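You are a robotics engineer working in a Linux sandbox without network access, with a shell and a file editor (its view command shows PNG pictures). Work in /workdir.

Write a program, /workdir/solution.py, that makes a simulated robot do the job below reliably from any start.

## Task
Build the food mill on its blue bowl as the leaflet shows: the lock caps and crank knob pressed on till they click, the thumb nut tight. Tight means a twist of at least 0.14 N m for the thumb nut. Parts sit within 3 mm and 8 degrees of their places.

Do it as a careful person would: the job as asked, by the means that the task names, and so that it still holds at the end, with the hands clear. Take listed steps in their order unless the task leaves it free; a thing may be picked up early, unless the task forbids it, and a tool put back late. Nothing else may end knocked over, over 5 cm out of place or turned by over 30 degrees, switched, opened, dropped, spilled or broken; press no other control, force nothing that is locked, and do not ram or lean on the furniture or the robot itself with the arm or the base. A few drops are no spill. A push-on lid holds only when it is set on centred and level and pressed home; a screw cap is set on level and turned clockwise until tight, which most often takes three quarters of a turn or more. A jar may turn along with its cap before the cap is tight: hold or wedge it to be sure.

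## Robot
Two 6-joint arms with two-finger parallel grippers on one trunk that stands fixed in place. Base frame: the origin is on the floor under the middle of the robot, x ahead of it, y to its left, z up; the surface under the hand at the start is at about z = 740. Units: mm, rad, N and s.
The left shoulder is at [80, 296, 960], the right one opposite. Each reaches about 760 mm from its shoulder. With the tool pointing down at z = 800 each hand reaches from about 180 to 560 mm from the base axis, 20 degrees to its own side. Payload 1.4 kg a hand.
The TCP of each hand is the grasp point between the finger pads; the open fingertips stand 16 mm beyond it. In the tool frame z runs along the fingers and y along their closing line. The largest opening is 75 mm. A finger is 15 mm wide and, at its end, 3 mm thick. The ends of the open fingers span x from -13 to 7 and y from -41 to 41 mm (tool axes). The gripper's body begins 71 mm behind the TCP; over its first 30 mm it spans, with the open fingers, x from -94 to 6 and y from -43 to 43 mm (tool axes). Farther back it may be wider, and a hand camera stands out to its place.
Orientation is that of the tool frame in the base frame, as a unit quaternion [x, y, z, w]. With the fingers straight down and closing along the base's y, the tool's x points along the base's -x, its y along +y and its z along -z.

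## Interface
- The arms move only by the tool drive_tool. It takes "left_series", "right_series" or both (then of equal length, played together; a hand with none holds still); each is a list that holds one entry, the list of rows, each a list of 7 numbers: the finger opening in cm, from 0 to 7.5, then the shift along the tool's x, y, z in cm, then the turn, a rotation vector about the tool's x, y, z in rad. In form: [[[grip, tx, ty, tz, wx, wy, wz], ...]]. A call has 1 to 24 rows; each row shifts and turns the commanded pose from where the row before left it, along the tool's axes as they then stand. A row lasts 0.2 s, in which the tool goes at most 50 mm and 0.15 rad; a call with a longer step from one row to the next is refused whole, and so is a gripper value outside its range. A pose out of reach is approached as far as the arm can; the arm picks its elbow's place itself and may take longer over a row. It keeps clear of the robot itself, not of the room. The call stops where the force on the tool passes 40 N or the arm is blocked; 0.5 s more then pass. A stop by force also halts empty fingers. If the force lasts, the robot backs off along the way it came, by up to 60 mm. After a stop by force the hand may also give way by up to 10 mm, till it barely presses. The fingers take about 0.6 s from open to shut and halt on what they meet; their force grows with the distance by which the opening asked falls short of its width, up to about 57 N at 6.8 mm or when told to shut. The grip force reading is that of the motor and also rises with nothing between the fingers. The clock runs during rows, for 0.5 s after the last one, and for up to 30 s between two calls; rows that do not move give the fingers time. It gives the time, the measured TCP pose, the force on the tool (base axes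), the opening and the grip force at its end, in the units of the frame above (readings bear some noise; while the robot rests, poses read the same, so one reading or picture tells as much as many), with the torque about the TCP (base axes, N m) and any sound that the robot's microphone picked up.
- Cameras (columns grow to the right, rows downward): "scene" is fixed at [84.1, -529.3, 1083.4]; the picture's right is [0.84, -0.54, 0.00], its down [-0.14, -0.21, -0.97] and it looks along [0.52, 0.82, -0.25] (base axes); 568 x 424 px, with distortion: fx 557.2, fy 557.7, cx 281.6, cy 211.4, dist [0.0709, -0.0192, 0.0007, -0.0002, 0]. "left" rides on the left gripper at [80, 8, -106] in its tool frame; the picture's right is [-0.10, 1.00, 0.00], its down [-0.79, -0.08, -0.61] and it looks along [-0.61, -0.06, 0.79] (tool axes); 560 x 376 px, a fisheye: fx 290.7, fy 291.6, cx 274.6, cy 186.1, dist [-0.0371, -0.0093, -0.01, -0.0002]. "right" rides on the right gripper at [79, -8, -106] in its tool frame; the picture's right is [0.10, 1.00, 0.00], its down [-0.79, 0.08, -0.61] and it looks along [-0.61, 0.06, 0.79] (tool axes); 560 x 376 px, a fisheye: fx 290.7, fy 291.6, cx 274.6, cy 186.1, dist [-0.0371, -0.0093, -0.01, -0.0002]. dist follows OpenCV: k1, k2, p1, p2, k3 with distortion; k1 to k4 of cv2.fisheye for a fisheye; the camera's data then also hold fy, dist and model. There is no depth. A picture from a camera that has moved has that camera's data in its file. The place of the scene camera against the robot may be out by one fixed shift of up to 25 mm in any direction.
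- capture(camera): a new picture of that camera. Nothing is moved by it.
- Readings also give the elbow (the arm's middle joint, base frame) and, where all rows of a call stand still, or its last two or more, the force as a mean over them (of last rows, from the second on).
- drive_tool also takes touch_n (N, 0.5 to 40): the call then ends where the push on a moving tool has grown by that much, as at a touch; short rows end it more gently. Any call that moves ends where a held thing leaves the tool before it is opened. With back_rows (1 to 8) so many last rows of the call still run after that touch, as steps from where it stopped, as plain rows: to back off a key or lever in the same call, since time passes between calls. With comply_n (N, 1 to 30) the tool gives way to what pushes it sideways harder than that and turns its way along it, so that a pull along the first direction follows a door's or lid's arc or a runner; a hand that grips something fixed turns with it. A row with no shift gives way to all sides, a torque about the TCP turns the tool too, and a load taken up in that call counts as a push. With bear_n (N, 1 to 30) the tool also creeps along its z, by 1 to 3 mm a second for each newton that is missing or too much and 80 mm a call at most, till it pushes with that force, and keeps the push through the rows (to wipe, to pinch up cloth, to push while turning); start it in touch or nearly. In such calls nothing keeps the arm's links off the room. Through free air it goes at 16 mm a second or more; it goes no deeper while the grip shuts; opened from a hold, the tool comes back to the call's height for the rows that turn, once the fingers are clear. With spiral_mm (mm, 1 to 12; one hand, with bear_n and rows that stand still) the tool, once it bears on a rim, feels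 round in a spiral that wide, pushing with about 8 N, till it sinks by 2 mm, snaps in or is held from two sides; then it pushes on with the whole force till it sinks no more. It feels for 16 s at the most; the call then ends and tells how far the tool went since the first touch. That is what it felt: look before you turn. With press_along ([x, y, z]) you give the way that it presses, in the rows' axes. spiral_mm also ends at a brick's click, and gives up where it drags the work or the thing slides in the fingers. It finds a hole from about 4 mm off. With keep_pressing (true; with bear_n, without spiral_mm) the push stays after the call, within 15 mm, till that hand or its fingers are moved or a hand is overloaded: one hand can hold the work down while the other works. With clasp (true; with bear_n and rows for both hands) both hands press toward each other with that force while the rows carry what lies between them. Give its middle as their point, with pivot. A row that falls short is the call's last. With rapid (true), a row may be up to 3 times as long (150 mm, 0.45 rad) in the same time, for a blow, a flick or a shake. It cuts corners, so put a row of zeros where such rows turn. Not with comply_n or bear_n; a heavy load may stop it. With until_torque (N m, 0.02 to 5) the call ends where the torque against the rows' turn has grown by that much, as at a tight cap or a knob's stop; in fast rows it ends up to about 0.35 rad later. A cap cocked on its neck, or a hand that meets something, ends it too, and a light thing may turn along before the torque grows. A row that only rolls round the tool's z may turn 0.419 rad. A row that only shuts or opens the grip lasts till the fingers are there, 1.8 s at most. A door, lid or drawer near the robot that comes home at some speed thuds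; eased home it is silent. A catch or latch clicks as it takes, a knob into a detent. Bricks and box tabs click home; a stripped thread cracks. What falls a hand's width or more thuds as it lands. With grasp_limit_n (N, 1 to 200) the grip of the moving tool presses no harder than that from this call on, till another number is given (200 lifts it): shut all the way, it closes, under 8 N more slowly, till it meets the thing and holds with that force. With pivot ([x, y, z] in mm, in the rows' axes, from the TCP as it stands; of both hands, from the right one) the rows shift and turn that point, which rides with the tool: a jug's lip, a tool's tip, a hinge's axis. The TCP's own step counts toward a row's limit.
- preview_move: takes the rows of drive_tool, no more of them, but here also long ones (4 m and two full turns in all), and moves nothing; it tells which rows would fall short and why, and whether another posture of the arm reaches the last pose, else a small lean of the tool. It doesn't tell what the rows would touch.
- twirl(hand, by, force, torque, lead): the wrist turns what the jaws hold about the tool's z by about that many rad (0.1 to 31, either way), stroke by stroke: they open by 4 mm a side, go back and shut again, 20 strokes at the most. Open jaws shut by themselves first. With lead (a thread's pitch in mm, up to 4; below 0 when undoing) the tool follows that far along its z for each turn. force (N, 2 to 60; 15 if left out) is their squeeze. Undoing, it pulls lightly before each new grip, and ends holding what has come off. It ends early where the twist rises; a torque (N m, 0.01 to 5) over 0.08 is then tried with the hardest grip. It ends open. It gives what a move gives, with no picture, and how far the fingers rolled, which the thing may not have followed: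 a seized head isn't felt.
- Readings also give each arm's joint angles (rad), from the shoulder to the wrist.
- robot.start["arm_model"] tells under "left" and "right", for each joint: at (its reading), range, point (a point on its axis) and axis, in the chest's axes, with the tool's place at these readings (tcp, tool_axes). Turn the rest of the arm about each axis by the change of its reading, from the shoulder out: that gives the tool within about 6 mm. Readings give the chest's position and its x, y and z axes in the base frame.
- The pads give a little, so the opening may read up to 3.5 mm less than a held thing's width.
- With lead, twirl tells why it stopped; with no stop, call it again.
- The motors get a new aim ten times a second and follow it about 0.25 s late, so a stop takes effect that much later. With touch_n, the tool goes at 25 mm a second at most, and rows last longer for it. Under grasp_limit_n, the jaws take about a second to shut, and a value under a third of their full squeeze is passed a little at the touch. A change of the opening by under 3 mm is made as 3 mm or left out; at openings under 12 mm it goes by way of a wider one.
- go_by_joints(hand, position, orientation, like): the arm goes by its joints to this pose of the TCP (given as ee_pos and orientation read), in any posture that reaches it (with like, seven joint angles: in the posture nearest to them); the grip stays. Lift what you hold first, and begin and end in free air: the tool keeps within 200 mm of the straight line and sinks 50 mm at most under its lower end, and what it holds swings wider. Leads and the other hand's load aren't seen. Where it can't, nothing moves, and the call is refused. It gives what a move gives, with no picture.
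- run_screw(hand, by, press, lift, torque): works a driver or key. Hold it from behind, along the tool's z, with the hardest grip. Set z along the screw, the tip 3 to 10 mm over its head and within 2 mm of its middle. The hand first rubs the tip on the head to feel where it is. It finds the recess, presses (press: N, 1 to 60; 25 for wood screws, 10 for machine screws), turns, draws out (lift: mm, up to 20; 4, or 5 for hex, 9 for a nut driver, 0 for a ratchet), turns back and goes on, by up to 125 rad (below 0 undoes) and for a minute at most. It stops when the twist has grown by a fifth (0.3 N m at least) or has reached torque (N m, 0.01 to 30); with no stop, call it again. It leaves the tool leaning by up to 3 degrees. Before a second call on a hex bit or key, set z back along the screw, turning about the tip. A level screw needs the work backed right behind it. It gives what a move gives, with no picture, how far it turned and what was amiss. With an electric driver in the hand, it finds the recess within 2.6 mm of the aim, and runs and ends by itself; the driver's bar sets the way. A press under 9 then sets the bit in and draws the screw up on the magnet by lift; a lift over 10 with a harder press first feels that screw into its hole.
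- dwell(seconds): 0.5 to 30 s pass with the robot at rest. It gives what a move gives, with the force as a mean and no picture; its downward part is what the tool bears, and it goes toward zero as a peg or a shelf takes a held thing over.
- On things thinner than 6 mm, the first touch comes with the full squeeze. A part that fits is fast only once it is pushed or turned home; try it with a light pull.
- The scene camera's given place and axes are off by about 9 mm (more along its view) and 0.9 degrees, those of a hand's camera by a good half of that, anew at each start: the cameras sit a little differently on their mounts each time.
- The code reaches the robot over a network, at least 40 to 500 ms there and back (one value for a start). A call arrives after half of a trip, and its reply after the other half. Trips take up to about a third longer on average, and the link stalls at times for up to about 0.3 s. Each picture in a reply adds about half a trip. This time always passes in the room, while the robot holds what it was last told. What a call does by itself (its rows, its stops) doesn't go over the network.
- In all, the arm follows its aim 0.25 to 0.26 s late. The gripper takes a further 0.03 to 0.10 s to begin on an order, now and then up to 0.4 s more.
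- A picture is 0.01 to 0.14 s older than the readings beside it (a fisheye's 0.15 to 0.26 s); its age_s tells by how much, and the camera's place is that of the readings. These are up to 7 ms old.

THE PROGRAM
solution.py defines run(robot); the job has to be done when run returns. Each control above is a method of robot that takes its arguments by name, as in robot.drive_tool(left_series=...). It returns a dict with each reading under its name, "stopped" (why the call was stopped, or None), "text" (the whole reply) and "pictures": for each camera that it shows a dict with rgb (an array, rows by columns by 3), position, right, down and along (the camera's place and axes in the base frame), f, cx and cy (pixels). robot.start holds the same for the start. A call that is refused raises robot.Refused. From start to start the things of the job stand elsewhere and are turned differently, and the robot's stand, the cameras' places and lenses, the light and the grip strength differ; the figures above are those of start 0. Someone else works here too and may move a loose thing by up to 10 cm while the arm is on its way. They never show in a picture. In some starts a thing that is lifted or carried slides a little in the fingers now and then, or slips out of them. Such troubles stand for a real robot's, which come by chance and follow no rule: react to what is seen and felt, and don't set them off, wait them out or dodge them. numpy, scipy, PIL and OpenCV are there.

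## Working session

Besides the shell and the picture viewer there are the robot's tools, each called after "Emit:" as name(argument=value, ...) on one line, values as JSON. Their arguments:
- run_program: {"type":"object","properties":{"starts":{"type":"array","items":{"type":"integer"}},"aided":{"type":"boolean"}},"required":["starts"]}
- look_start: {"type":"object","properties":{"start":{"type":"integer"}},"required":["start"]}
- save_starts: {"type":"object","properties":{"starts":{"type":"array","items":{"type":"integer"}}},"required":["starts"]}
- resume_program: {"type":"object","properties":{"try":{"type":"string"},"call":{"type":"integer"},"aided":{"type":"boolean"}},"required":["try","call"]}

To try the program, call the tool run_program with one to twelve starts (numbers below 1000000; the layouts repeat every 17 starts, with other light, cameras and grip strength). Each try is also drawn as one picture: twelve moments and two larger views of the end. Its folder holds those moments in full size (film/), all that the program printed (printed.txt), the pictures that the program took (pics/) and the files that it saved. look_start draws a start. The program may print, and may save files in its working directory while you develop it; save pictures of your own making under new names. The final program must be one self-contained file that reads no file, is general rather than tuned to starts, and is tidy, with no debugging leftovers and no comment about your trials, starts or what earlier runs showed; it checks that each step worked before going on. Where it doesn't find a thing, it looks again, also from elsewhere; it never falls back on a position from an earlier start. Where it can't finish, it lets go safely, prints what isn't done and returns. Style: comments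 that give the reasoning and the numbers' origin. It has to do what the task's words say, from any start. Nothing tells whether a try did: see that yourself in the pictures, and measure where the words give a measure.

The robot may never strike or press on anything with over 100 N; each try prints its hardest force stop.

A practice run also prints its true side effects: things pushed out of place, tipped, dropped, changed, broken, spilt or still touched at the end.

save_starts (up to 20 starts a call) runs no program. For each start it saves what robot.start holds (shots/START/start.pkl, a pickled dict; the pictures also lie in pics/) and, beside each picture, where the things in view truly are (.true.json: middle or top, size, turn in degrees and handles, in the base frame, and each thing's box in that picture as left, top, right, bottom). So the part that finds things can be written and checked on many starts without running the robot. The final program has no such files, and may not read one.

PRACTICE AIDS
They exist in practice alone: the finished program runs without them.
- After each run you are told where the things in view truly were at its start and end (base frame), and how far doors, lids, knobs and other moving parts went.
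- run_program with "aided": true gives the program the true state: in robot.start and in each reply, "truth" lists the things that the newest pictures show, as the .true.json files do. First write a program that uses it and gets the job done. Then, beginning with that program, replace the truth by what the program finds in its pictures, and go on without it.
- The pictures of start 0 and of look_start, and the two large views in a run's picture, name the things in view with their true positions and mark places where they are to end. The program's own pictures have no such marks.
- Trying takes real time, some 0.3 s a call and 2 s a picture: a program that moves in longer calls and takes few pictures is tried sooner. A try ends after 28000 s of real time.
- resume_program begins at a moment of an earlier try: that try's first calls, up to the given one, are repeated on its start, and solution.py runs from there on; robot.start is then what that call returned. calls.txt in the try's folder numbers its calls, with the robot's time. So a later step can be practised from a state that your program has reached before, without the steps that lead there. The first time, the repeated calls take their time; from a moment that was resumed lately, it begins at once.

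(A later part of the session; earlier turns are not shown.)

Emit:
run_program(starts=[178,180,190,191,192,193,194,195,196,197,198,199], aided=true)

```text
start 178: the program ran to its end; ended at 2024 s after 1605 calls; force stops 0; side effects: none; picture: runs/063_start178/film.png
truly, at the start (base frame, mm): mill bowl middle [514.0, 116.0, 771.0], turned -92.0 degrees; mill hopper middle [561.0, 349.0, 786.0], turned -138.0 degrees; sieve disc middle [570.0, -169.0, 754.0], turned 142.0 degrees; mill rotor middle [564.0, -33.0, 790.0], turned -40.0 degrees; rotor spring middle [423.0, -223.0, 750.0], turned 115.0 degrees; spring collar middle [301.0, -192.0, 745.0], turned 59.0 degrees; mill bridge middle [399.0, -77.0, 745.0], turned 37.0 degrees; mill crank middle [345.0, 335.0, 753.0], turned -126.0 degrees; lock cap middle [474.0, 242.0, 748.0], turned -11.0 degrees; lock cap middle [305.0, 142.0, 748.0], turned -88.0 degrees; thumb nut middle [343.0, 16.0, 751.0], turned 59.0 degrees; crank knob middle [387.0, 216.0, 751.0], turned -70.0 degrees; green tin lid middle [321.0, -466.0, 746.0], turned -91.0 degrees; orange tin lid middle [322.0, -386.0, 746.0], turned -91.0 degrees; chili tin middle [406.0, -467.0, 764.0], turned -91.0 degrees; thyme tin middle [407.0, -387.0, 764.0], turned -91.0 degrees
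truly, at the end (base frame, mm): mill bowl middle [515.0, 116.0, 771.0], turned -94.0 degrees; mill hopper middle [514.0, 116.0, 830.0], turned 157.0 degrees; sieve disc middle [515.0, 116.0, 801.0], turned -173.0 degrees; mill rotor middle [515.0, 116.0, 840.0], turned 47.0 degrees; rotor spring middle [514.0, 116.0, 834.0], turned -118.0 degrees; mill bridge middle [515.0, 116.0, 860.0], turned -23.0 degrees; mill crank middle [500.0, 97.0, 881.0], turned -129.0 degrees; lock cap middle [447.0, 145.0, 873.0], turned -32.0 degrees; lock cap middle [581.0, 87.0, 873.0], turned -72.0 degrees; thumb nut middle [515.0, 116.0, 890.0], turned 174.0 degrees; crank knob middle [484.0, 78.0, 890.0], turned -175.0 degrees; orange tin lid middle [322.0, -386.0, 746.0], turned -91.0 degrees; green tin lid middle [321.0, -466.0, 746.0], turned -91.0 degrees; thyme tin middle [407.0, -387.0, 764.0], turned -91.0 degrees; chili tin middle [406.0, -467.0, 764.0], turned -91.0 degrees; red tin lid middle [324.0, -306.0, 746.0], turned -91.0 degrees
The food mill is built.

start 180: the program ran to its end; ended at 1578 s after 1406 calls; force stops 0; side effects: none; picture: runs/063_start180/film.png
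truly, at the start (base frame, mm): mill bowl middle [464.0, 70.0, 771.0], turned -103.0 degrees; mill hopper middle [518.0, 302.0, 786.0], turned -120.0 degrees; sieve disc middle [607.0, -200.0, 754.0], turned -70.0 degrees; mill rotor middle [528.0, -111.0, 790.0], turned -60.0 degrees; rotor spring middle [421.0, -125.0, 750.0], turned -20.0 degrees; spring collar middle [285.0, 304.0, 745.0], turned 160.0 degrees; mill bridge middle [356.0, -190.0, 745.0], turned -28.0 degrees; mill crank middle [343.0, 289.0, 753.0], turned -139.0 degrees; lock cap middle [302.0, 202.0, 748.0], turned 140.0 degrees; lock cap middle [308.0, 29.0, 748.0], turned 40.0 degrees; thumb nut middle [267.0, 1.0, 751.0], turned -179.0 degrees; crank knob middle [358.0, 225.0, 751.0], turned 55.0 degrees; annatto tin middle [373.0, -343.0, 764.0], turned -91.0 degrees; red tin lid middle [288.0, -341.0, 746.0], turned -91.0 degrees; thyme tin middle [372.0, -423.0, 764.0], turned -91.0 degrees; orange tin lid middle [287.0, -421.0, 746.0], turned -91.0 degrees
truly, at the end (base frame, mm): mill bowl middle [464.0, 71.0, 771.0], turned -104.0 degrees; mill hopper middle [464.0, 70.0, 830.0], turned 143.0 degrees; sieve disc middle [465.0, 70.0, 801.0], turned -21.0 degrees; mill rotor middle [464.0, 70.0, 840.0], turned -33.0 degrees; mill bridge middle [464.0, 70.0, 860.0], turned -37.0 degrees; mill crank middle [443.0, 58.0, 881.0], turned -153.0 degrees; lock cap middle [522.0, 27.0, 873.0], turned 150.0 degrees; lock cap middle [405.0, 114.0, 873.0], turned 49.0 degrees; thumb nut middle [464.0, 70.0, 890.0], turned -177.0 degrees; crank knob middle [422.0, 47.0, 890.0], turned 177.0 degrees; thyme tin middle [372.0, -423.0, 764.0], turned -91.0 degrees; orange tin lid middle [287.0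, -421.0, 746.0], turned -91.0 degrees; annatto tin middle [373.0, -343.0, 764.0], turned -91.0 degrees; chili tin middle [371.0, -503.0, 764.0], turned -91.0 degrees; red tin lid middle [288.0, -341.0, 746.0], turned -91.0 degrees; green tin lid middle [286.0, -501.0, 746.0], turned -91.0 degrees
The food mill is built.

start 190: the program ran to its end; ended at 1679 s after 1542 calls; force stops 0; side effects: none; picture: runs/063_start190/film.png
truly, at the start (base frame, mm): mill bowl middle [527.0, 228.0, 771.0], turned 48.0 degrees; mill hopper middle [629.0, 386.0, 786.0], turned -13.0 degrees; sieve disc middle [715.0, -166.0, 754.0], turned -44.0 degrees; mill rotor middle [639.0, -33.0, 790.0], turned -86.0 degrees; rotor spring middle [440.0, 148.0, 750.0], turned 22.0 degrees; spring collar middle [395.0, 298.0, 745.0], turned -112.0 degrees; mill bridge middle [444.0, -101.0, 745.0], turned 52.0 degrees; mill crank middle [435.0, 378.0, 753.0], turned 120.0 degrees; lock cap middle [442.0, -175.0, 748.0], turned -172.0 degrees; lock cap middle [425.0, 200.0, 748.0], turned -131.0 degrees; thumb nut middle [456.0, 59.0, 751.0], turned -114.0 degrees; crank knob middle [536.0, -6.0, 751.0], turned -46.0 degrees; green tin lid middle [427.0, -431.0, 746.0], turned -91.0 degrees; orange tin lid middle [428.0, -351.0, 746.0], turned -91.0 degrees; red tin lid middle [430.0, -271.0, 746.0], turned -91.0 degrees; chili tin middle [512.0, -432.0, 764.0], turned -91.0 degrees
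truly, at the end (base frame, mm): mill bowl middle [529.0, 226.0, 771.0], turned 48.0 degrees; mill hopper middle [530.0, 226.0, 830.0], turned -31.0 degrees; sieve disc middle [531.0, 226.0, 801.0], turned -20.0 degrees; mill rotor middle [531.0, 226.0, 840.0], turned 54.0 degrees; mill bridge middle [530.0, 226.0, 860.0], turned 149.0 degrees; mill crank middle [518.0, 206.0, 881.0], turned -124.0 degrees; lock cap middle [592.0, 189.0, 873.0], turned -142.0 degrees; lock cap middle [467.0, 263.0, 873.0], turned -130.0 degrees; thumb nut middle [531.0, 226.0, 890.0], turned 17.0 degrees; crank knob middle [504.0, 186.0, 890.0], turned 169.0 degrees; green tin lid middle [427.0, -431.0, 746.0], turned -91.0 degrees; orange tin lid middle [428.0, -351.0, 746.0], turned -91.0 degrees; red tin lid middle [430.0, -271.0, 746.0], turned -91.0 degrees; chili tin middle [512.0, -432.0, 764.0], turned -91.0 degrees; thyme tin middle [513.0, -352.0, 764.0], turned -91.0 degrees; annatto tin middle [515.0, -272.0, 764.0], turned -91.0 degrees
The food mill is built.

start 191: the program ran to its end; ended at 1669 s after 1673 calls; force stops 1, the hardest at 40 N; side effects: none; picture: runs/063_start191/film.png
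truly, at the start (base frame, mm): mill bowl middle [561.0, 209.0, 771.0], turned -68.0 degrees; mill hopper middle [624.0, 386.0, 786.0], turned -79.0 degrees; sieve disc middle [636.0, -104.0, 754.0], turned 42.0 degrees; mill rotor middle [495.0, -54.0, 790.0], turned -135.0 degrees; rotor spring middle [502.0, 317.0, 750.0], turned 2.0 degrees; spring collar middle [494.0, 79.0, 745.0], turned -9.0 degrees; mill bridge middle [404.0, -101.0, 745.0], turned 138.0 degrees; mill crank middle [410.0, 323.0, 753.0], turned -44.0 degrees; lock cap middle [415.0, 51.0, 748.0], turned -160.0 degrees; lock cap middle [558.0, -2.0, 748.0], turned -54.0 degrees; thumb nut middle [465.0, 137.0, 751.0], turned -6.0 degrees; crank knob middle [512.0, 28.0, 751.0], turned 144.0 degrees; red tin lid middle [394.0, -235.0, 746.0], turned -91.0 degrees; annatto tin middle [479.0, -237.0, 764.0], turned -91.0 degrees; orange tin lid middle [393.0, -315.0, 746.0], turned -91.0 degrees; thyme tin middle [478.0, -317.0, 764.0], turned -91.0 degrees
truly, at the end (base frame, mm): mill bowl middle [563.0, 209.0, 771.0], turned -69.0 degrees; mill hopper middle [564.0, 208.0, 830.0], turned -178.0 degrees; sieve disc middle [565.0, 209.0, 801.0], turned 53.0 degrees; mill rotor middle [565.0, 209.0, 840.0], turned 140.0 degrees; rotor spring middle [564.0, 208.0, 834.0], turned -142.0 degrees; spring collar middle [564.0, 208.0, 849.0], turned -112.0 degrees; mill bridge middle [564.0, 208.0, 860.0], turned -178.0 degrees; mill crank middle [543.0, 201.0, 881.0], turned -162.0 degrees; lock cap middle [491.0, 205.0, 873.0], turned -131.0 degrees; lock cap middle [637.0, 211.0, 873.0], turned -36.0 degrees; thumb nut middle [565.0, 209.0, 890.0], turned -115.0 degrees; crank knob middle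 [519.0, 193.0, 890.0], turned 178.0 degrees; green tin lid middle [392.0, -395.0, 746.0], turned -91.0 degrees; orange tin lid middle [393.0, -315.0, 746.0], turned -91.0 degrees; chili tin middle [477.0, -397.0, 764.0], turned -91.0 degrees; thyme tin middle [478.0, -317.0, 764.0], turned -91.0 degrees
Setback: turning the nut was stopped: stopped in row 4 (left hand): the force on the tool passed its limit at 40 N (the readings are from after the stop); the commanded pose is now the measured one.
The food mill is built.

start 192: the program ran to its end; ended at 1434 s after 1291 calls; force stops 0; side effects: none; picture: runs/063_start192/film.png
truly, at the start (base frame, mm): mill bowl middle [539.0, 165.0, 771.0], turned -91.0 degrees; mill hopper middle [480.0, 399.0, 786.0], turned -154.0 degrees; sieve disc middle [656.0, -142.0, 754.0], turned 159.0 degrees; mill rotor middle [609.0, 1.0, 790.0], turned -47.0 degrees; rotor spring middle [398.0, 203.0, 750.0], turned 82.0 degrees; spring collar middle [324.0, 353.0, 745.0], turned 41.0 degrees; mill bridge middle [451.0, -49.0, 745.0], turned -106.0 degrees; mill crank middle [350.0, 283.0, 753.0], turned 42.0 degrees; lock cap middle [364.0, 111.0, 748.0], turned -169.0 degrees; lock cap middle [348.0, -31.0, 748.0], turned -107.0 degrees; thumb nut middle [357.0, -118.0, 751.0], turned -101.0 degrees; crank knob middle [334.0, 78.0, 751.0], turned 106.0 degrees; green tin lid middle [356.0, -431.0, 746.0], turned -91.0 degrees; orange tin lid middle [358.0, -351.0, 746.0], turned -91.0 degrees; chili tin middle [441.0, -432.0, 764.0], turned -91.0 degrees; thyme tin middle [443.0, -352.0, 764.0], turned -91.0 degrees
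truly, at the end (base frame, mm): mill bowl middle [539.0, 163.0, 771.0], turned -92.0 degrees; mill hopper middle [540.0, 164.0, 830.0], turned 153.0 degrees; sieve disc middle [540.0, 165.0, 801.0], turned -146.0 degrees; mill rotor middle [540.0, 165.0, 840.0], turned -137.0 degrees; mill bridge middle [540.0, 165.0, 860.0], turned -27.0 degrees; mill crank middle [523.0, 148.0, 881.0], turned -136.0 degrees; lock cap middle [605.0, 131.0, 873.0], turned 178.0 degrees; lock cap middle [475.0, 197.0, 873.0], turned -70.0 degrees; thumb nut middle [540.0, 165.0, 890.0], turned -157.0 degrees; crank knob middle [505.0, 131.0, 890.0], turned 174.0 degrees; green tin lid middle [356.0, -431.0, 746.0], turned -91.0 degrees; orange tin lid middle [358.0, -351.0, 746.0], turned -91.0 degrees; chili tin middle [441.0, -432.0, 764.0], turned -91.0 degrees; thyme tin middle [443.0, -352.0, 764.0], turned -91.0 degrees; red tin lid middle [359.0, -271.0, 746.0], turned -91.0 degrees; annatto tin middle [444.0, -272.0, 764.0], turned -91.0 degrees
The food mill is built.

start 193: the program ran to its end; ended at 1949 s after 1312 calls; force stops 0; side effects: none; picture: runs/063_start193/film.png
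truly, at the start (base frame, mm): mill bowl middle [533.0, 149.0, 771.0], turned -98.0 degrees; mill hopper middle [609.0, 393.0, 786.0], turned 26.0 degrees; sieve disc middle [615.0, -153.0, 754.0], turned 49.0 degrees; mill rotor middle [632.0, -22.0, 790.0], turned -49.0 degrees; rotor spring middle [451.0, 306.0, 750.0], turned 145.0 degrees; spring collar middle [372.0, 106.0, 745.0], turned -70.0 degrees; mill bridge middle [461.0, -33.0, 745.0], turned -93.0 degrees; mill crank middle [381.0, 242.0, 753.0], turned 179.0 degrees; lock cap middle [486.0, -138.0, 748.0], turned 135.0 degrees; lock cap middle [516.0, -162.0, 748.0], turned -57.0 degrees; thumb nut middle [490.0, -200.0, 751.0], turned -153.0 degrees; crank knob middle [372.0, 38.0, 751.0], turned -60.0 degrees; green tin lid middle [356.0, -431.0, 746.0], turned -91.0 degrees; orange tin lid middle [358.0, -351.0, 746.0], turned -91.0 degrees; chili tin middle [441.0, -432.0, 764.0], turned -91.0 degrees; spacer tube middle [353.0, -651.0, 765.0], turned -91.0 degrees
truly, at the end (base frame, mm): mill bowl middle [536.0, 149.0, 771.0], turned -99.0 degrees; mill hopper middle [536.0, 148.0, 830.0], turned -4.0 degrees; sieve disc middle [537.0, 149.0, 801.0], turned 83.0 degrees; mill rotor middle [538.0, 149.0, 840.0], turned -86.0 degrees; rotor spring middle [538.0, 150.0, 834.0], turned 88.0 degrees; spring collar middle [538.0, 150.0, 849.0], turned -98.0 degrees; mill bridge middle [537.0, 149.0, 860.0], turned 176.0 degrees; mill crank middle [517.0, 160.0, 881.0], turned 152.0 degrees; lock cap middle [464.0, 154.0, 873.0], turned 162.0 degrees; lock cap middle [609.0, 143.0, 873.0], turned -30.0 degrees; thumb nut middle [538.0, 149.0, 890.0], turned -155.0 degrees; crank knob middle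 [495.0, 171.0, 890.0], turned 167.0 degrees; green tin lid middle [356.0, -431.0, 746.0], turned -91.0 degrees; orange tin lid middle [358.0, -351.0, 746.0], turned -91.0 degrees; chili tin middle [441.0, -432.0, 764.0], turned -91.0 degrees; thyme tin middle [443.0, -352.0, 764.0], turned -91.0 degrees
The food mill is built.

start 194: the program ran to its end; ended at 1444 s after 1331 calls; force stops 0; side effects: none; picture: runs/063_start194/film.png
truly, at the start (base frame, mm): mill bowl middle [488.0, 225.0, 771.0], turned -104.0 degrees; mill hopper middle [546.0, 453.0, 786.0], turned 45.0 degrees; sieve disc middle [574.0, -86.0, 754.0], turned 67.0 degrees; mill rotor middle [528.0, 81.0, 790.0], turned -51.0 degrees; rotor spring middle [313.0, 345.0, 750.0], turned -172.0 degrees; spring collar middle [399.0, 399.0, 745.0], turned -108.0 degrees; mill bridge middle [410.0, 3.0, 745.0], turned -101.0 degrees; mill crank middle [420.0, 349.0, 753.0], turned 55.0 degrees; lock cap middle [477.0, -100.0, 748.0], turned 41.0 degrees; lock cap middle [262.0, 109.0, 748.0], turned 75.0 degrees; thumb nut middle [345.0, 111.0, 751.0], turned 18.0 degrees; crank knob middle [390.0, 483.0, 751.0], turned -162.0 degrees; red tin lid middle [288.0, -200.0, 746.0], turned -91.0 degrees; annatto tin middle [373.0, -201.0, 764.0], turned -91.0 degrees; orange tin lid middle [287.0, -280.0, 746.0], turned -91.0 degrees; thyme tin middle [372.0, -281.0, 764.0], turned -91.0 degrees
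truly, at the end (base frame, mm): mill bowl middle [488.0, 226.0, 771.0], turned -105.0 degrees; mill hopper middle [489.0, 227.0, 830.0], turned 2.0 degrees; sieve disc middle [490.0, 226.0, 801.0], turned 71.0 degrees; mill rotor middle [490.0, 226.0, 840.0], turned 160.0 degrees; rotor spring middle [489.0, 226.0, 834.0], turned -7.0 degrees; spring collar middle [489.0, 226.0, 849.0], turned 65.0 degrees; mill bridge middle [489.0, 226.0, 860.0], turned 2.0 degrees; mill crank middle [471.0, 211.0, 881.0], turned -141.0 degrees; lock cap middle [416.0, 224.0, 873.0], turned 72.0 degrees; lock cap middle [562.0, 230.0, 873.0], turned 126.0 degrees; thumb nut middle [490.0, 226.0, 890.0], turned -115.0 degrees; crank knob middle [452.0, 196.0, 890.0], turned 168.0 degrees; chili tin middle [371.0, -361.0, 764.0], turned -91.0 degrees; green tin lid middle [286.0, -360.0, 746.0], turned -91.0 degrees; thyme tin middle [372.0, -281.0, 764.0], turned -91.0 degrees; orange tin lid middle [287.0, -280.0, 746.0], turned -91.0 degrees
Setback: the disc is not where it was seen.
The food mill is built.

start 195: the program ran to its end; ended at 1541 s after 1487 calls; force stops 0; side effects: none; picture: runs/063_start195/film.png
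truly, at the start (base frame, mm): mill bowl middle [514.0, 116.0, 771.0], turned -92.0 degrees; mill hopper middle [561.0, 349.0, 786.0], turned -138.0 degrees; sieve disc middle [570.0, -169.0, 754.0], turned 142.0 degrees; mill rotor middle [564.0, -33.0, 790.0], turned -40.0 degrees; rotor spring middle [423.0, -223.0, 750.0], turned 115.0 degrees; spring collar middle [301.0, -192.0, 745.0], turned 59.0 degrees; mill bridge middle [399.0, -77.0, 745.0], turned 37.0 degrees; mill crank middle [345.0, 335.0, 753.0], turned -126.0 degrees; lock cap middle [474.0, 242.0, 748.0], turned -11.0 degrees; lock cap middle [305.0, 142.0, 748.0], turned -88.0 degrees; thumb nut middle [343.0, 16.0, 751.0], turned 59.0 degrees; crank knob middle [387.0, 216.0, 751.0], turned -70.0 degrees; red tin lid middle [324.0, -306.0, 746.0], turned -91.0 degrees; annatto tin middle [409.0, -307.0, 764.0], turned -91.0 degrees; orange tin lid middle [322.0, -386.0, 746.0], turned -91.0 degrees; thyme tin middle [407.0, -387.0, 764.0], turned -91.0 degrees
truly, at the end (base frame, mm): mill bowl middle [514.0, 116.0, 771.0], turned -93.0 degrees; mill hopper middle [514.0, 117.0, 830.0], turned 160.0 degrees; sieve disc middle [513.0, 118.0, 801.0], turned -122.0 degrees; mill rotor middle [514.0, 117.0, 840.0], turned -80.0 degrees; rotor spring middle [514.0, 118.0, 834.0], turned 110.0 degrees; spring collar middle [513.0, 118.0, 849.0], turned 56.0 degrees; mill bridge middle [514.0, 118.0, 860.0], turned -20.0 degrees; mill crank middle [508.0, 140.0, 881.0], turned 103.0 degrees; lock cap middle [445.0, 142.0, 873.0], turned -31.0 degrees; lock cap middle [582.0, 91.0, 873.0], turned -65.0 degrees; thumb nut middle [514.0, 117.0, 890.0], turned 48.0 degrees; crank knob middle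 [502.0, 164.0, 890.0], turned 172.0 degrees; orange tin lid middle [322.0, -386.0, 746.0], turned -91.0 degrees; green tin lid middle [321.0, -466.0, 746.0], turned -91.0 degrees; thyme tin middle [407.0, -387.0, 764.0], turned -91.0 degrees; chili tin middle [406.0, -467.0, 764.0], turned -91.0 degrees
Setback: the left arm was stopped: stopped in row 8 (left hand): the held thing left the tool; the commanded pose is now the measured one.
The food mill is built.

start 196: the program ran to its end; ended at 2004 s after 1556 calls; force stops 0; side effects: none; picture: runs/063_start196/film.png
truly, at the start (base frame, mm): mill bowl middle [490.0, 76.0, 771.0], turned -91.0 degrees; mill hopper middle [518.0, 280.0, 786.0], turned -79.0 degrees; sieve disc middle [587.0, -210.0, 754.0], turned 17.0 degrees; mill rotor middle [350.0, -18.0, 790.0], turned 109.0 degrees; rotor spring middle [518.0, -112.0, 750.0], turned 147.0 degrees; spring collar middle [265.0, 171.0, 745.0], turned 112.0 degrees; mill bridge middle [334.0, -214.0, 745.0], turned 8.0 degrees; mill crank middle [355.0, 346.0, 753.0], turned -139.0 degrees; lock cap middle [338.0, 244.0, 748.0], turned 1.0 degrees; lock cap middle [394.0, -130.0, 748.0], turned -56.0 degrees; thumb nut middle [239.0, -22.0, 751.0], turned 36.0 degrees; crank knob middle [296.0, 93.0, 751.0], turned -89.0 degrees; red tin lid middle [288.0, -341.0, 746.0], turned -91.0 degrees; annatto tin middle [373.0, -343.0, 764.0], turned -91.0 degrees; orange tin lid middle [287.0, -421.0, 746.0], turned -91.0 degrees; thyme tin middle [372.0, -423.0, 764.0], turned -91.0 degrees
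truly, at the end (base frame, mm): mill bowl middle [489.0, 75.0, 771.0], turned -91.0 degrees; mill hopper middle [489.0, 74.0, 830.0], turned -51.0 degrees; sieve disc middle [488.0, 73.0, 801.0], turned 102.0 degrees; mill rotor middle [489.0, 73.0, 840.0], turned 100.0 degrees; mill bridge middle [489.0, 74.0, 860.0], turned -51.0 degrees; mill crank middle [485.0, 97.0, 881.0], turned 99.0 degrees; lock cap middle [442.0, 131.0, 873.0], turned -1.0 degrees; lock cap middle [535.0, 18.0, 873.0], turned -33.0 degrees; thumb nut middle [489.0, 73.0, 890.0], turned 52.0 degrees; crank knob middle [481.0, 121.0, 890.0], turned 179.0 degrees; thyme tin middle [372.0, -423.0, 764.0], turned -91.0 degrees; orange tin lid middle [287.0, -421.0, 746.0], turned -91.0 degrees; annatto tin middle [373.0, -343.0, 764.0], turned -91.0 degrees; red tin lid middle [288.0, -341.0, 746.0], turned -91.0 degrees; chili tin middle [371.0, -503.0, 764.0], turned -91.0 degrees; green tin lid middle [286.0, -501.0, 746.0], turned -91.0 degrees
The food mill is built.

start 197: the program ran to its end; ended at 1629 s after 1558 calls; force stops 0; side effects: none; picture: runs/063_start197/film.png
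truly, at the start (base frame, mm): mill bowl middle [464.0, 70.0, 771.0], turned -103.0 degrees; mill hopper middle [518.0, 302.0, 786.0], turned -120.0 degrees; sieve disc middle [607.0, -200.0, 754.0], turned -70.0 degrees; mill rotor middle [528.0, -111.0, 790.0], turned -60.0 degrees; rotor spring middle [421.0, -125.0, 750.0], turned -20.0 degrees; spring collar middle [285.0, 304.0, 745.0], turned 160.0 degrees; mill bridge middle [356.0, -190.0, 745.0], turned -28.0 degrees; mill crank middle [343.0, 289.0, 753.0], turned -139.0 degrees; lock cap middle [302.0, 202.0, 748.0], turned 140.0 degrees; lock cap middle [308.0, 29.0, 748.0], turned 40.0 degrees; thumb nut middle [267.0, 1.0, 751.0], turned -179.0 degrees; crank knob middle [358.0, 225.0, 751.0], turned 55.0 degrees; red tin lid middle [288.0, -341.0, 746.0], turned -91.0 degrees; annatto tin middle [373.0, -343.0, 764.0], turned -91.0 degrees; orange tin lid middle [287.0, -421.0, 746.0], turned -91.0 degrees; thyme tin middle [372.0, -423.0, 764.0], turned -91.0 degrees
truly, at the end (base frame, mm): mill bowl middle [463.0, 70.0, 771.0], turned -104.0 degrees; mill hopper middle [462.0, 70.0, 830.0], turned 147.0 degrees; sieve disc middle [462.0, 69.0, 801.0], turned -25.0 degrees; mill rotor middle [462.0, 70.0, 840.0], turned -38.0 degrees; rotor spring middle [462.0, 69.0, 834.0], turned 53.0 degrees; spring collar middle [462.0, 69.0, 849.0], turned 125.0 degrees; mill bridge middle [462.0, 69.0, 860.0], turned -33.0 degrees; mill crank middle [440.0, 61.0, 881.0], turned -161.0 degrees; lock cap middle [523.0, 30.0, 873.0], turned 153.0 degrees; lock cap middle [401.0, 110.0, 873.0], turned 52.0 degrees; thumb nut middle [462.0, 70.0, 890.0], turned -91.0 degrees; crank knob middle [417.0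, 53.0, 890.0], turned 164.0 degrees; thyme tin middle [372.0, -423.0, 764.0], turned -91.0 degrees; orange tin lid middle [287.0, -421.0, 746.0], turned -91.0 degrees; annatto tin middle [373.0, -343.0, 764.0], turned -91.0 degrees; red tin lid middle [288.0, -341.0, 746.0], turned -91.0 degrees
The food mill is built.

start 198: the program ran to its end; ended at 1763 s after 1464 calls; force stops 0; side effects: none; picture: runs/063_start198/film.png
truly, at the start (base frame, mm): mill bowl middle [538.0, 150.0, 771.0], turned -89.0 degrees; mill hopper middle [586.0, 352.0, 786.0], turned -72.0 degrees; sieve disc middle [640.0, -144.0, 754.0], turned -39.0 degrees; mill rotor middle [603.0, 0.0, 790.0], turned -54.0 degrees; rotor spring middle [453.0, 257.0, 750.0], turned -30.0 degrees; spring collar middle [327.0, 281.0, 745.0], turned -25.0 degrees; mill bridge middle [474.0, -70.0, 745.0], turned 26.0 degrees; mill crank middle [415.0, 304.0, 753.0], turned 59.0 degrees; lock cap middle [389.0, 241.0, 748.0], turned -160.0 degrees; lock cap middle [322.0, 121.0, 748.0], turned -25.0 degrees; thumb nut middle [397.0, 115.0, 751.0], turned 94.0 degrees; crank knob middle [337.0, 66.0, 751.0], turned -65.0 degrees; red tin lid middle [359.0, -271.0, 746.0], turned -91.0 degrees; annatto tin middle [444.0, -272.0, 764.0], turned -91.0 degrees; orange tin lid middle [358.0, -351.0, 746.0], turned -91.0 degrees; thyme tin middle [443.0, -352.0, 764.0], turned -91.0 degrees
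truly, at the end (base frame, mm): mill bowl middle [537.0, 151.0, 771.0], turned -91.0 degrees; mill hopper middle [536.0, 151.0, 830.0], turned -32.0 degrees; sieve disc middle [536.0, 152.0, 801.0], turned 1.0 degrees; mill rotor middle [536.0, 151.0, 840.0], turned -150.0 degrees; rotor spring middle [536.0, 152.0, 834.0], turned -171.0 degrees; spring collar middle [536.0, 152.0, 849.0], turned -136.0 degrees; mill bridge middle [535.0, 151.0, 860.0], turned -32.0 degrees; mill crank middle [515.0, 139.0, 881.0], turned -151.0 degrees; lock cap middle [597.0, 112.0, 873.0], turned -166.0 degrees; lock cap middle [474.0, 190.0, 873.0], turned -20.0 degrees; thumb nut middle [536.0, 151.0, 890.0], turned 27.0 degrees; crank knob middle [494.0, 127.0, 890.0], turned 173.0 degrees; green tin lid middle [356.0, -431.0, 746.0], turned -91.0 degrees; orange tin lid middle [358.0, -351.0, 746.0], turned -91.0 degrees; chili tin middle [441.0, -432.0, 764.0], turned -91.0 degrees; thyme tin middle [443.0, -352.0, 764.0], turned -91.0 degrees
Setback: the cap is not where it was seen.
The food mill is built.

start 199: the program ran to its end; ended at 1784 s after 1399 calls; force stops 0; side effects: none; picture: runs/063_start199/film.png
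truly, at the start (base frame, mm): mill bowl middle [560.0, 146.0, 771.0], turned -91.0 degrees; mill hopper middle [549.0, 383.0, 786.0], turned -131.0 degrees; sieve disc middle [656.0, -167.0, 754.0], turned -37.0 degrees; mill rotor middle [376.0, 51.0, 790.0], turned 71.0 degrees; rotor spring middle [466.0, 242.0, 750.0], turned 162.0 degrees; spring collar middle [435.0, 287.0, 745.0], turned -84.0 degrees; mill bridge middle [513.0, -104.0, 745.0], turned -141.0 degrees; mill crank middle [346.0, 402.0, 753.0], turned -108.0 degrees; lock cap middle [412.0, 214.0, 748.0], turned -113.0 degrees; lock cap middle [588.0, 1.0, 748.0], turned -108.0 degrees; thumb nut middle [522.0, 18.0, 751.0], turned 35.0 degrees; crank knob middle [346.0, 324.0, 751.0], turned -122.0 degrees; red tin lid middle [359.0, -271.0, 746.0], turned -91.0 degrees; annatto tin middle [444.0, -272.0, 764.0], turned -91.0 degrees; orange tin lid middle [358.0, -351.0, 746.0], turned -91.0 degrees; thyme tin middle [443.0, -352.0, 764.0], turned -91.0 degrees
truly, at the end (base frame, mm): mill bowl middle [562.0, 147.0, 771.0], turned -93.0 degrees; mill hopper middle [561.0, 148.0, 830.0], turned 175.0 degrees; sieve disc middle [562.0, 148.0, 801.0], turned 1.0 degrees; mill rotor middle [563.0, 149.0, 840.0], turned 150.0 degrees; rotor spring middle [563.0, 148.0, 834.0], turned -171.0 degrees; spring collar middle [563.0, 148.0, 849.0], turned -27.0 degrees; mill bridge middle [562.0, 148.0, 860.0], turned -5.0 degrees; mill crank middle [542.0, 136.0, 881.0], turned -150.0 degrees; lock cap middle [634.0, 141.0, 873.0], turned -116.0 degrees; lock cap middle [489.0, 155.0, 873.0], turned -100.0 degrees; thumb nut middle [563.0, 149.0, 890.0], turned 117.0 degrees; crank knob middle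 [521.0, 124.0, 890.0], turned 163.0 degrees; green tin lid middle [356.0, -431.0, 746.0], turned -91.0 degrees; orange tin lid middle [358.0, -351.0, 746.0], turned -91.0 degrees; chili tin middle [441.0, -432.0, 764.0], turned -91.0 degrees; thyme tin middle [443.0, -352.0, 764.0], turned -91.0 degrees
Setback: the bridge is not where it was seen.
The food mill is built.
```

```bash
cd /workdir; grep -h NUTCHECK runs/063_*/trace.txt | cut -c1-170; for r in runs/063_*; do echo $r $(grep -c SETBACK $r/trace.txt) $(grep "nut over rotor" $r/trace.txt | head -1 | cut -c1-60); done; grep -n "SETBACK\|stroke 34" runs/063_start191/trace.txt | cut -c1-260
```

```text
[771]  NUTCHECK -0.3 nut est [514.1 118.4 896.5] y23 t1.3 z885.7 true [515 118 896] y81 t3 z885 rotor est [514.6 116.4 840. ] y143 t0.7 z790.5 true [515 116 840] y-36 t3 
[623]  NUTCHECK 0.3 nut est [461.6  74.6 896.9] y22 t0.7 z886.2 true [462  69 897] y-160 t5 z885 rotor est [461.4  74.6 839.8] y113 t0.2 z790.3 true [463  70 840] y-66 t0
[754]  NUTCHECK -0.5 nut est [527.5 224.7 896.5] y15 t0.4 z885.7 true [529 227 896] y-101 t1 z885 rotor est [527.8 224.4 840.2] y120 t0.3 z790.7 true [528 226 840] y-58 t
[857]  NUTCHECK -0.5 nut est [566.7 211.7 896.4] y8 t1.4 z885.6 true [563 207 896] y2 t1 z885 rotor est [566.  211.9 840.1] y83 t0.2 z790.6 true [562 207 840] y-97 t1 z79
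[599]  NUTCHECK 0.1 nut est [534.9 163.8 896.8] y36 t2.3 z886.0 true [537 163 897] y-65 t2 z885 rotor est [537.2 165.7 839.9] y139 t0.5 z790.4 true [538 164 840] y-40 t2 
[601]  NUTCHECK -0.4 nut est [539.2 148.4 896.1] y27 t2.3 z885.3 true [536 148 896] y-127 t1 z885 rotor est [537.5 148.8 839.7] y132 t0.3 z790.2 true [536 147 840] y-49 t
[578]  NUTCHECK -0.5 nut est [487.4 226.5 896. ] y18 t0.5 z885.2 true [487 227 896] y37 t0 z885 rotor est [488.4 226.2 839.7] y138 t0.1 z790.2 true [487 227 840] y-42 t0 
[712]  NUTCHECK -0.3 nut est [509.4 115.8 896.5] y23 t2.1 z885.7 true [514 115 896] y82 t1 z885 rotor est [510.1 116.1 840. ] y143 t0.7 z790.5 true [515 115 840] y-37 t1 
[729]  NUTCHECK -0.5 nut est [492.2  75.  896.3] y40 t1.0 z885.5 true [490  74 896] y76 t0 z885 rotor est [492.3  74.7 840. ] y130 t0.3 z790.5 true [490  74 840] y131 t0 
[780]  NUTCHECK -0.4 nut est [451.4  69.6 896.1] y29 t2.3 z885.3 true [461  69 897] y-154 t2 z885 rotor est [454.1  69.  839.7] y89 t0.1 z790.2 true [463  69 840] y-93 t1
[747]  NUTCHECK -0.4 nut est [538.7 151.2 896.1] y28 t3.3 z885.4 true [540 149 896] y123 t1 z885 rotor est [538.3 151.4 839.8] y133 t0.5 z790.3 true [540 150 840] y-46 t1
[688]  NUTCHECK -0.9 nut est [564.4 146.8 896.2] y10 t0.6 z885.4 true [562 147 896] y45 t1 z885 rotor est [564.3 147.2 840.4] y85 t0.3 z790.9 true [562 147 840] y86 t1 z7
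runs/063_start178 0 [782] nut over rotor 94.9 true z [885.0, 907.0] nut-rot 67
runs/063_start180 0 [634] nut over rotor 95.4 true z [885.0, 907.0] nut-rot -1
runs/063_start190 0 [766] nut over rotor 94.3 true z [885.0, 907.0] nut-rot -1
runs/063_start191 1 [868] nut over rotor 94.9 true z [885.0, 907.0] nut-rot 48
runs/063_start192 0 [609] nut over rotor 95.4 true z [885.0, 907.0] nut-rot -9
runs/063_start193 0 [612] nut over rotor 95.0 true z [885.0, 907.0] nut-rot -1
runs/063_start194 1 [589] nut over rotor 94.6 true z [885.0, 907.0] nut-rot 12
runs/063_start195 1 [722] nut over rotor 94.9 true z [885.0, 907.0] nut-rot 48
runs/063_start196 0 [741] nut over rotor 94.8 true z [885.0, 907.0] nut-rot -1
runs/063_start197 0 [791] nut over rotor 95.0 true z [885.0, 907.0] nut-rot -1
runs/063_start198 1 [757] nut over rotor 94.8 true z [885.0, 907.0] nut-rot 10
runs/063_start199 1 [698] nut over rotor 94.6 true z [885.0, 907.0] nut-rot -8
366:[1110] SETBACK turning the nut was stopped: stopped in row 4 (left hand): the force on the tool passed its limit at 40 N (the readings are from after the stop); the commanded pose is now the measured one
395:[1206]   stroke 34 [0.23 0.25 0.3  0.37] F [-3.3, -0.8, 34.9]
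```

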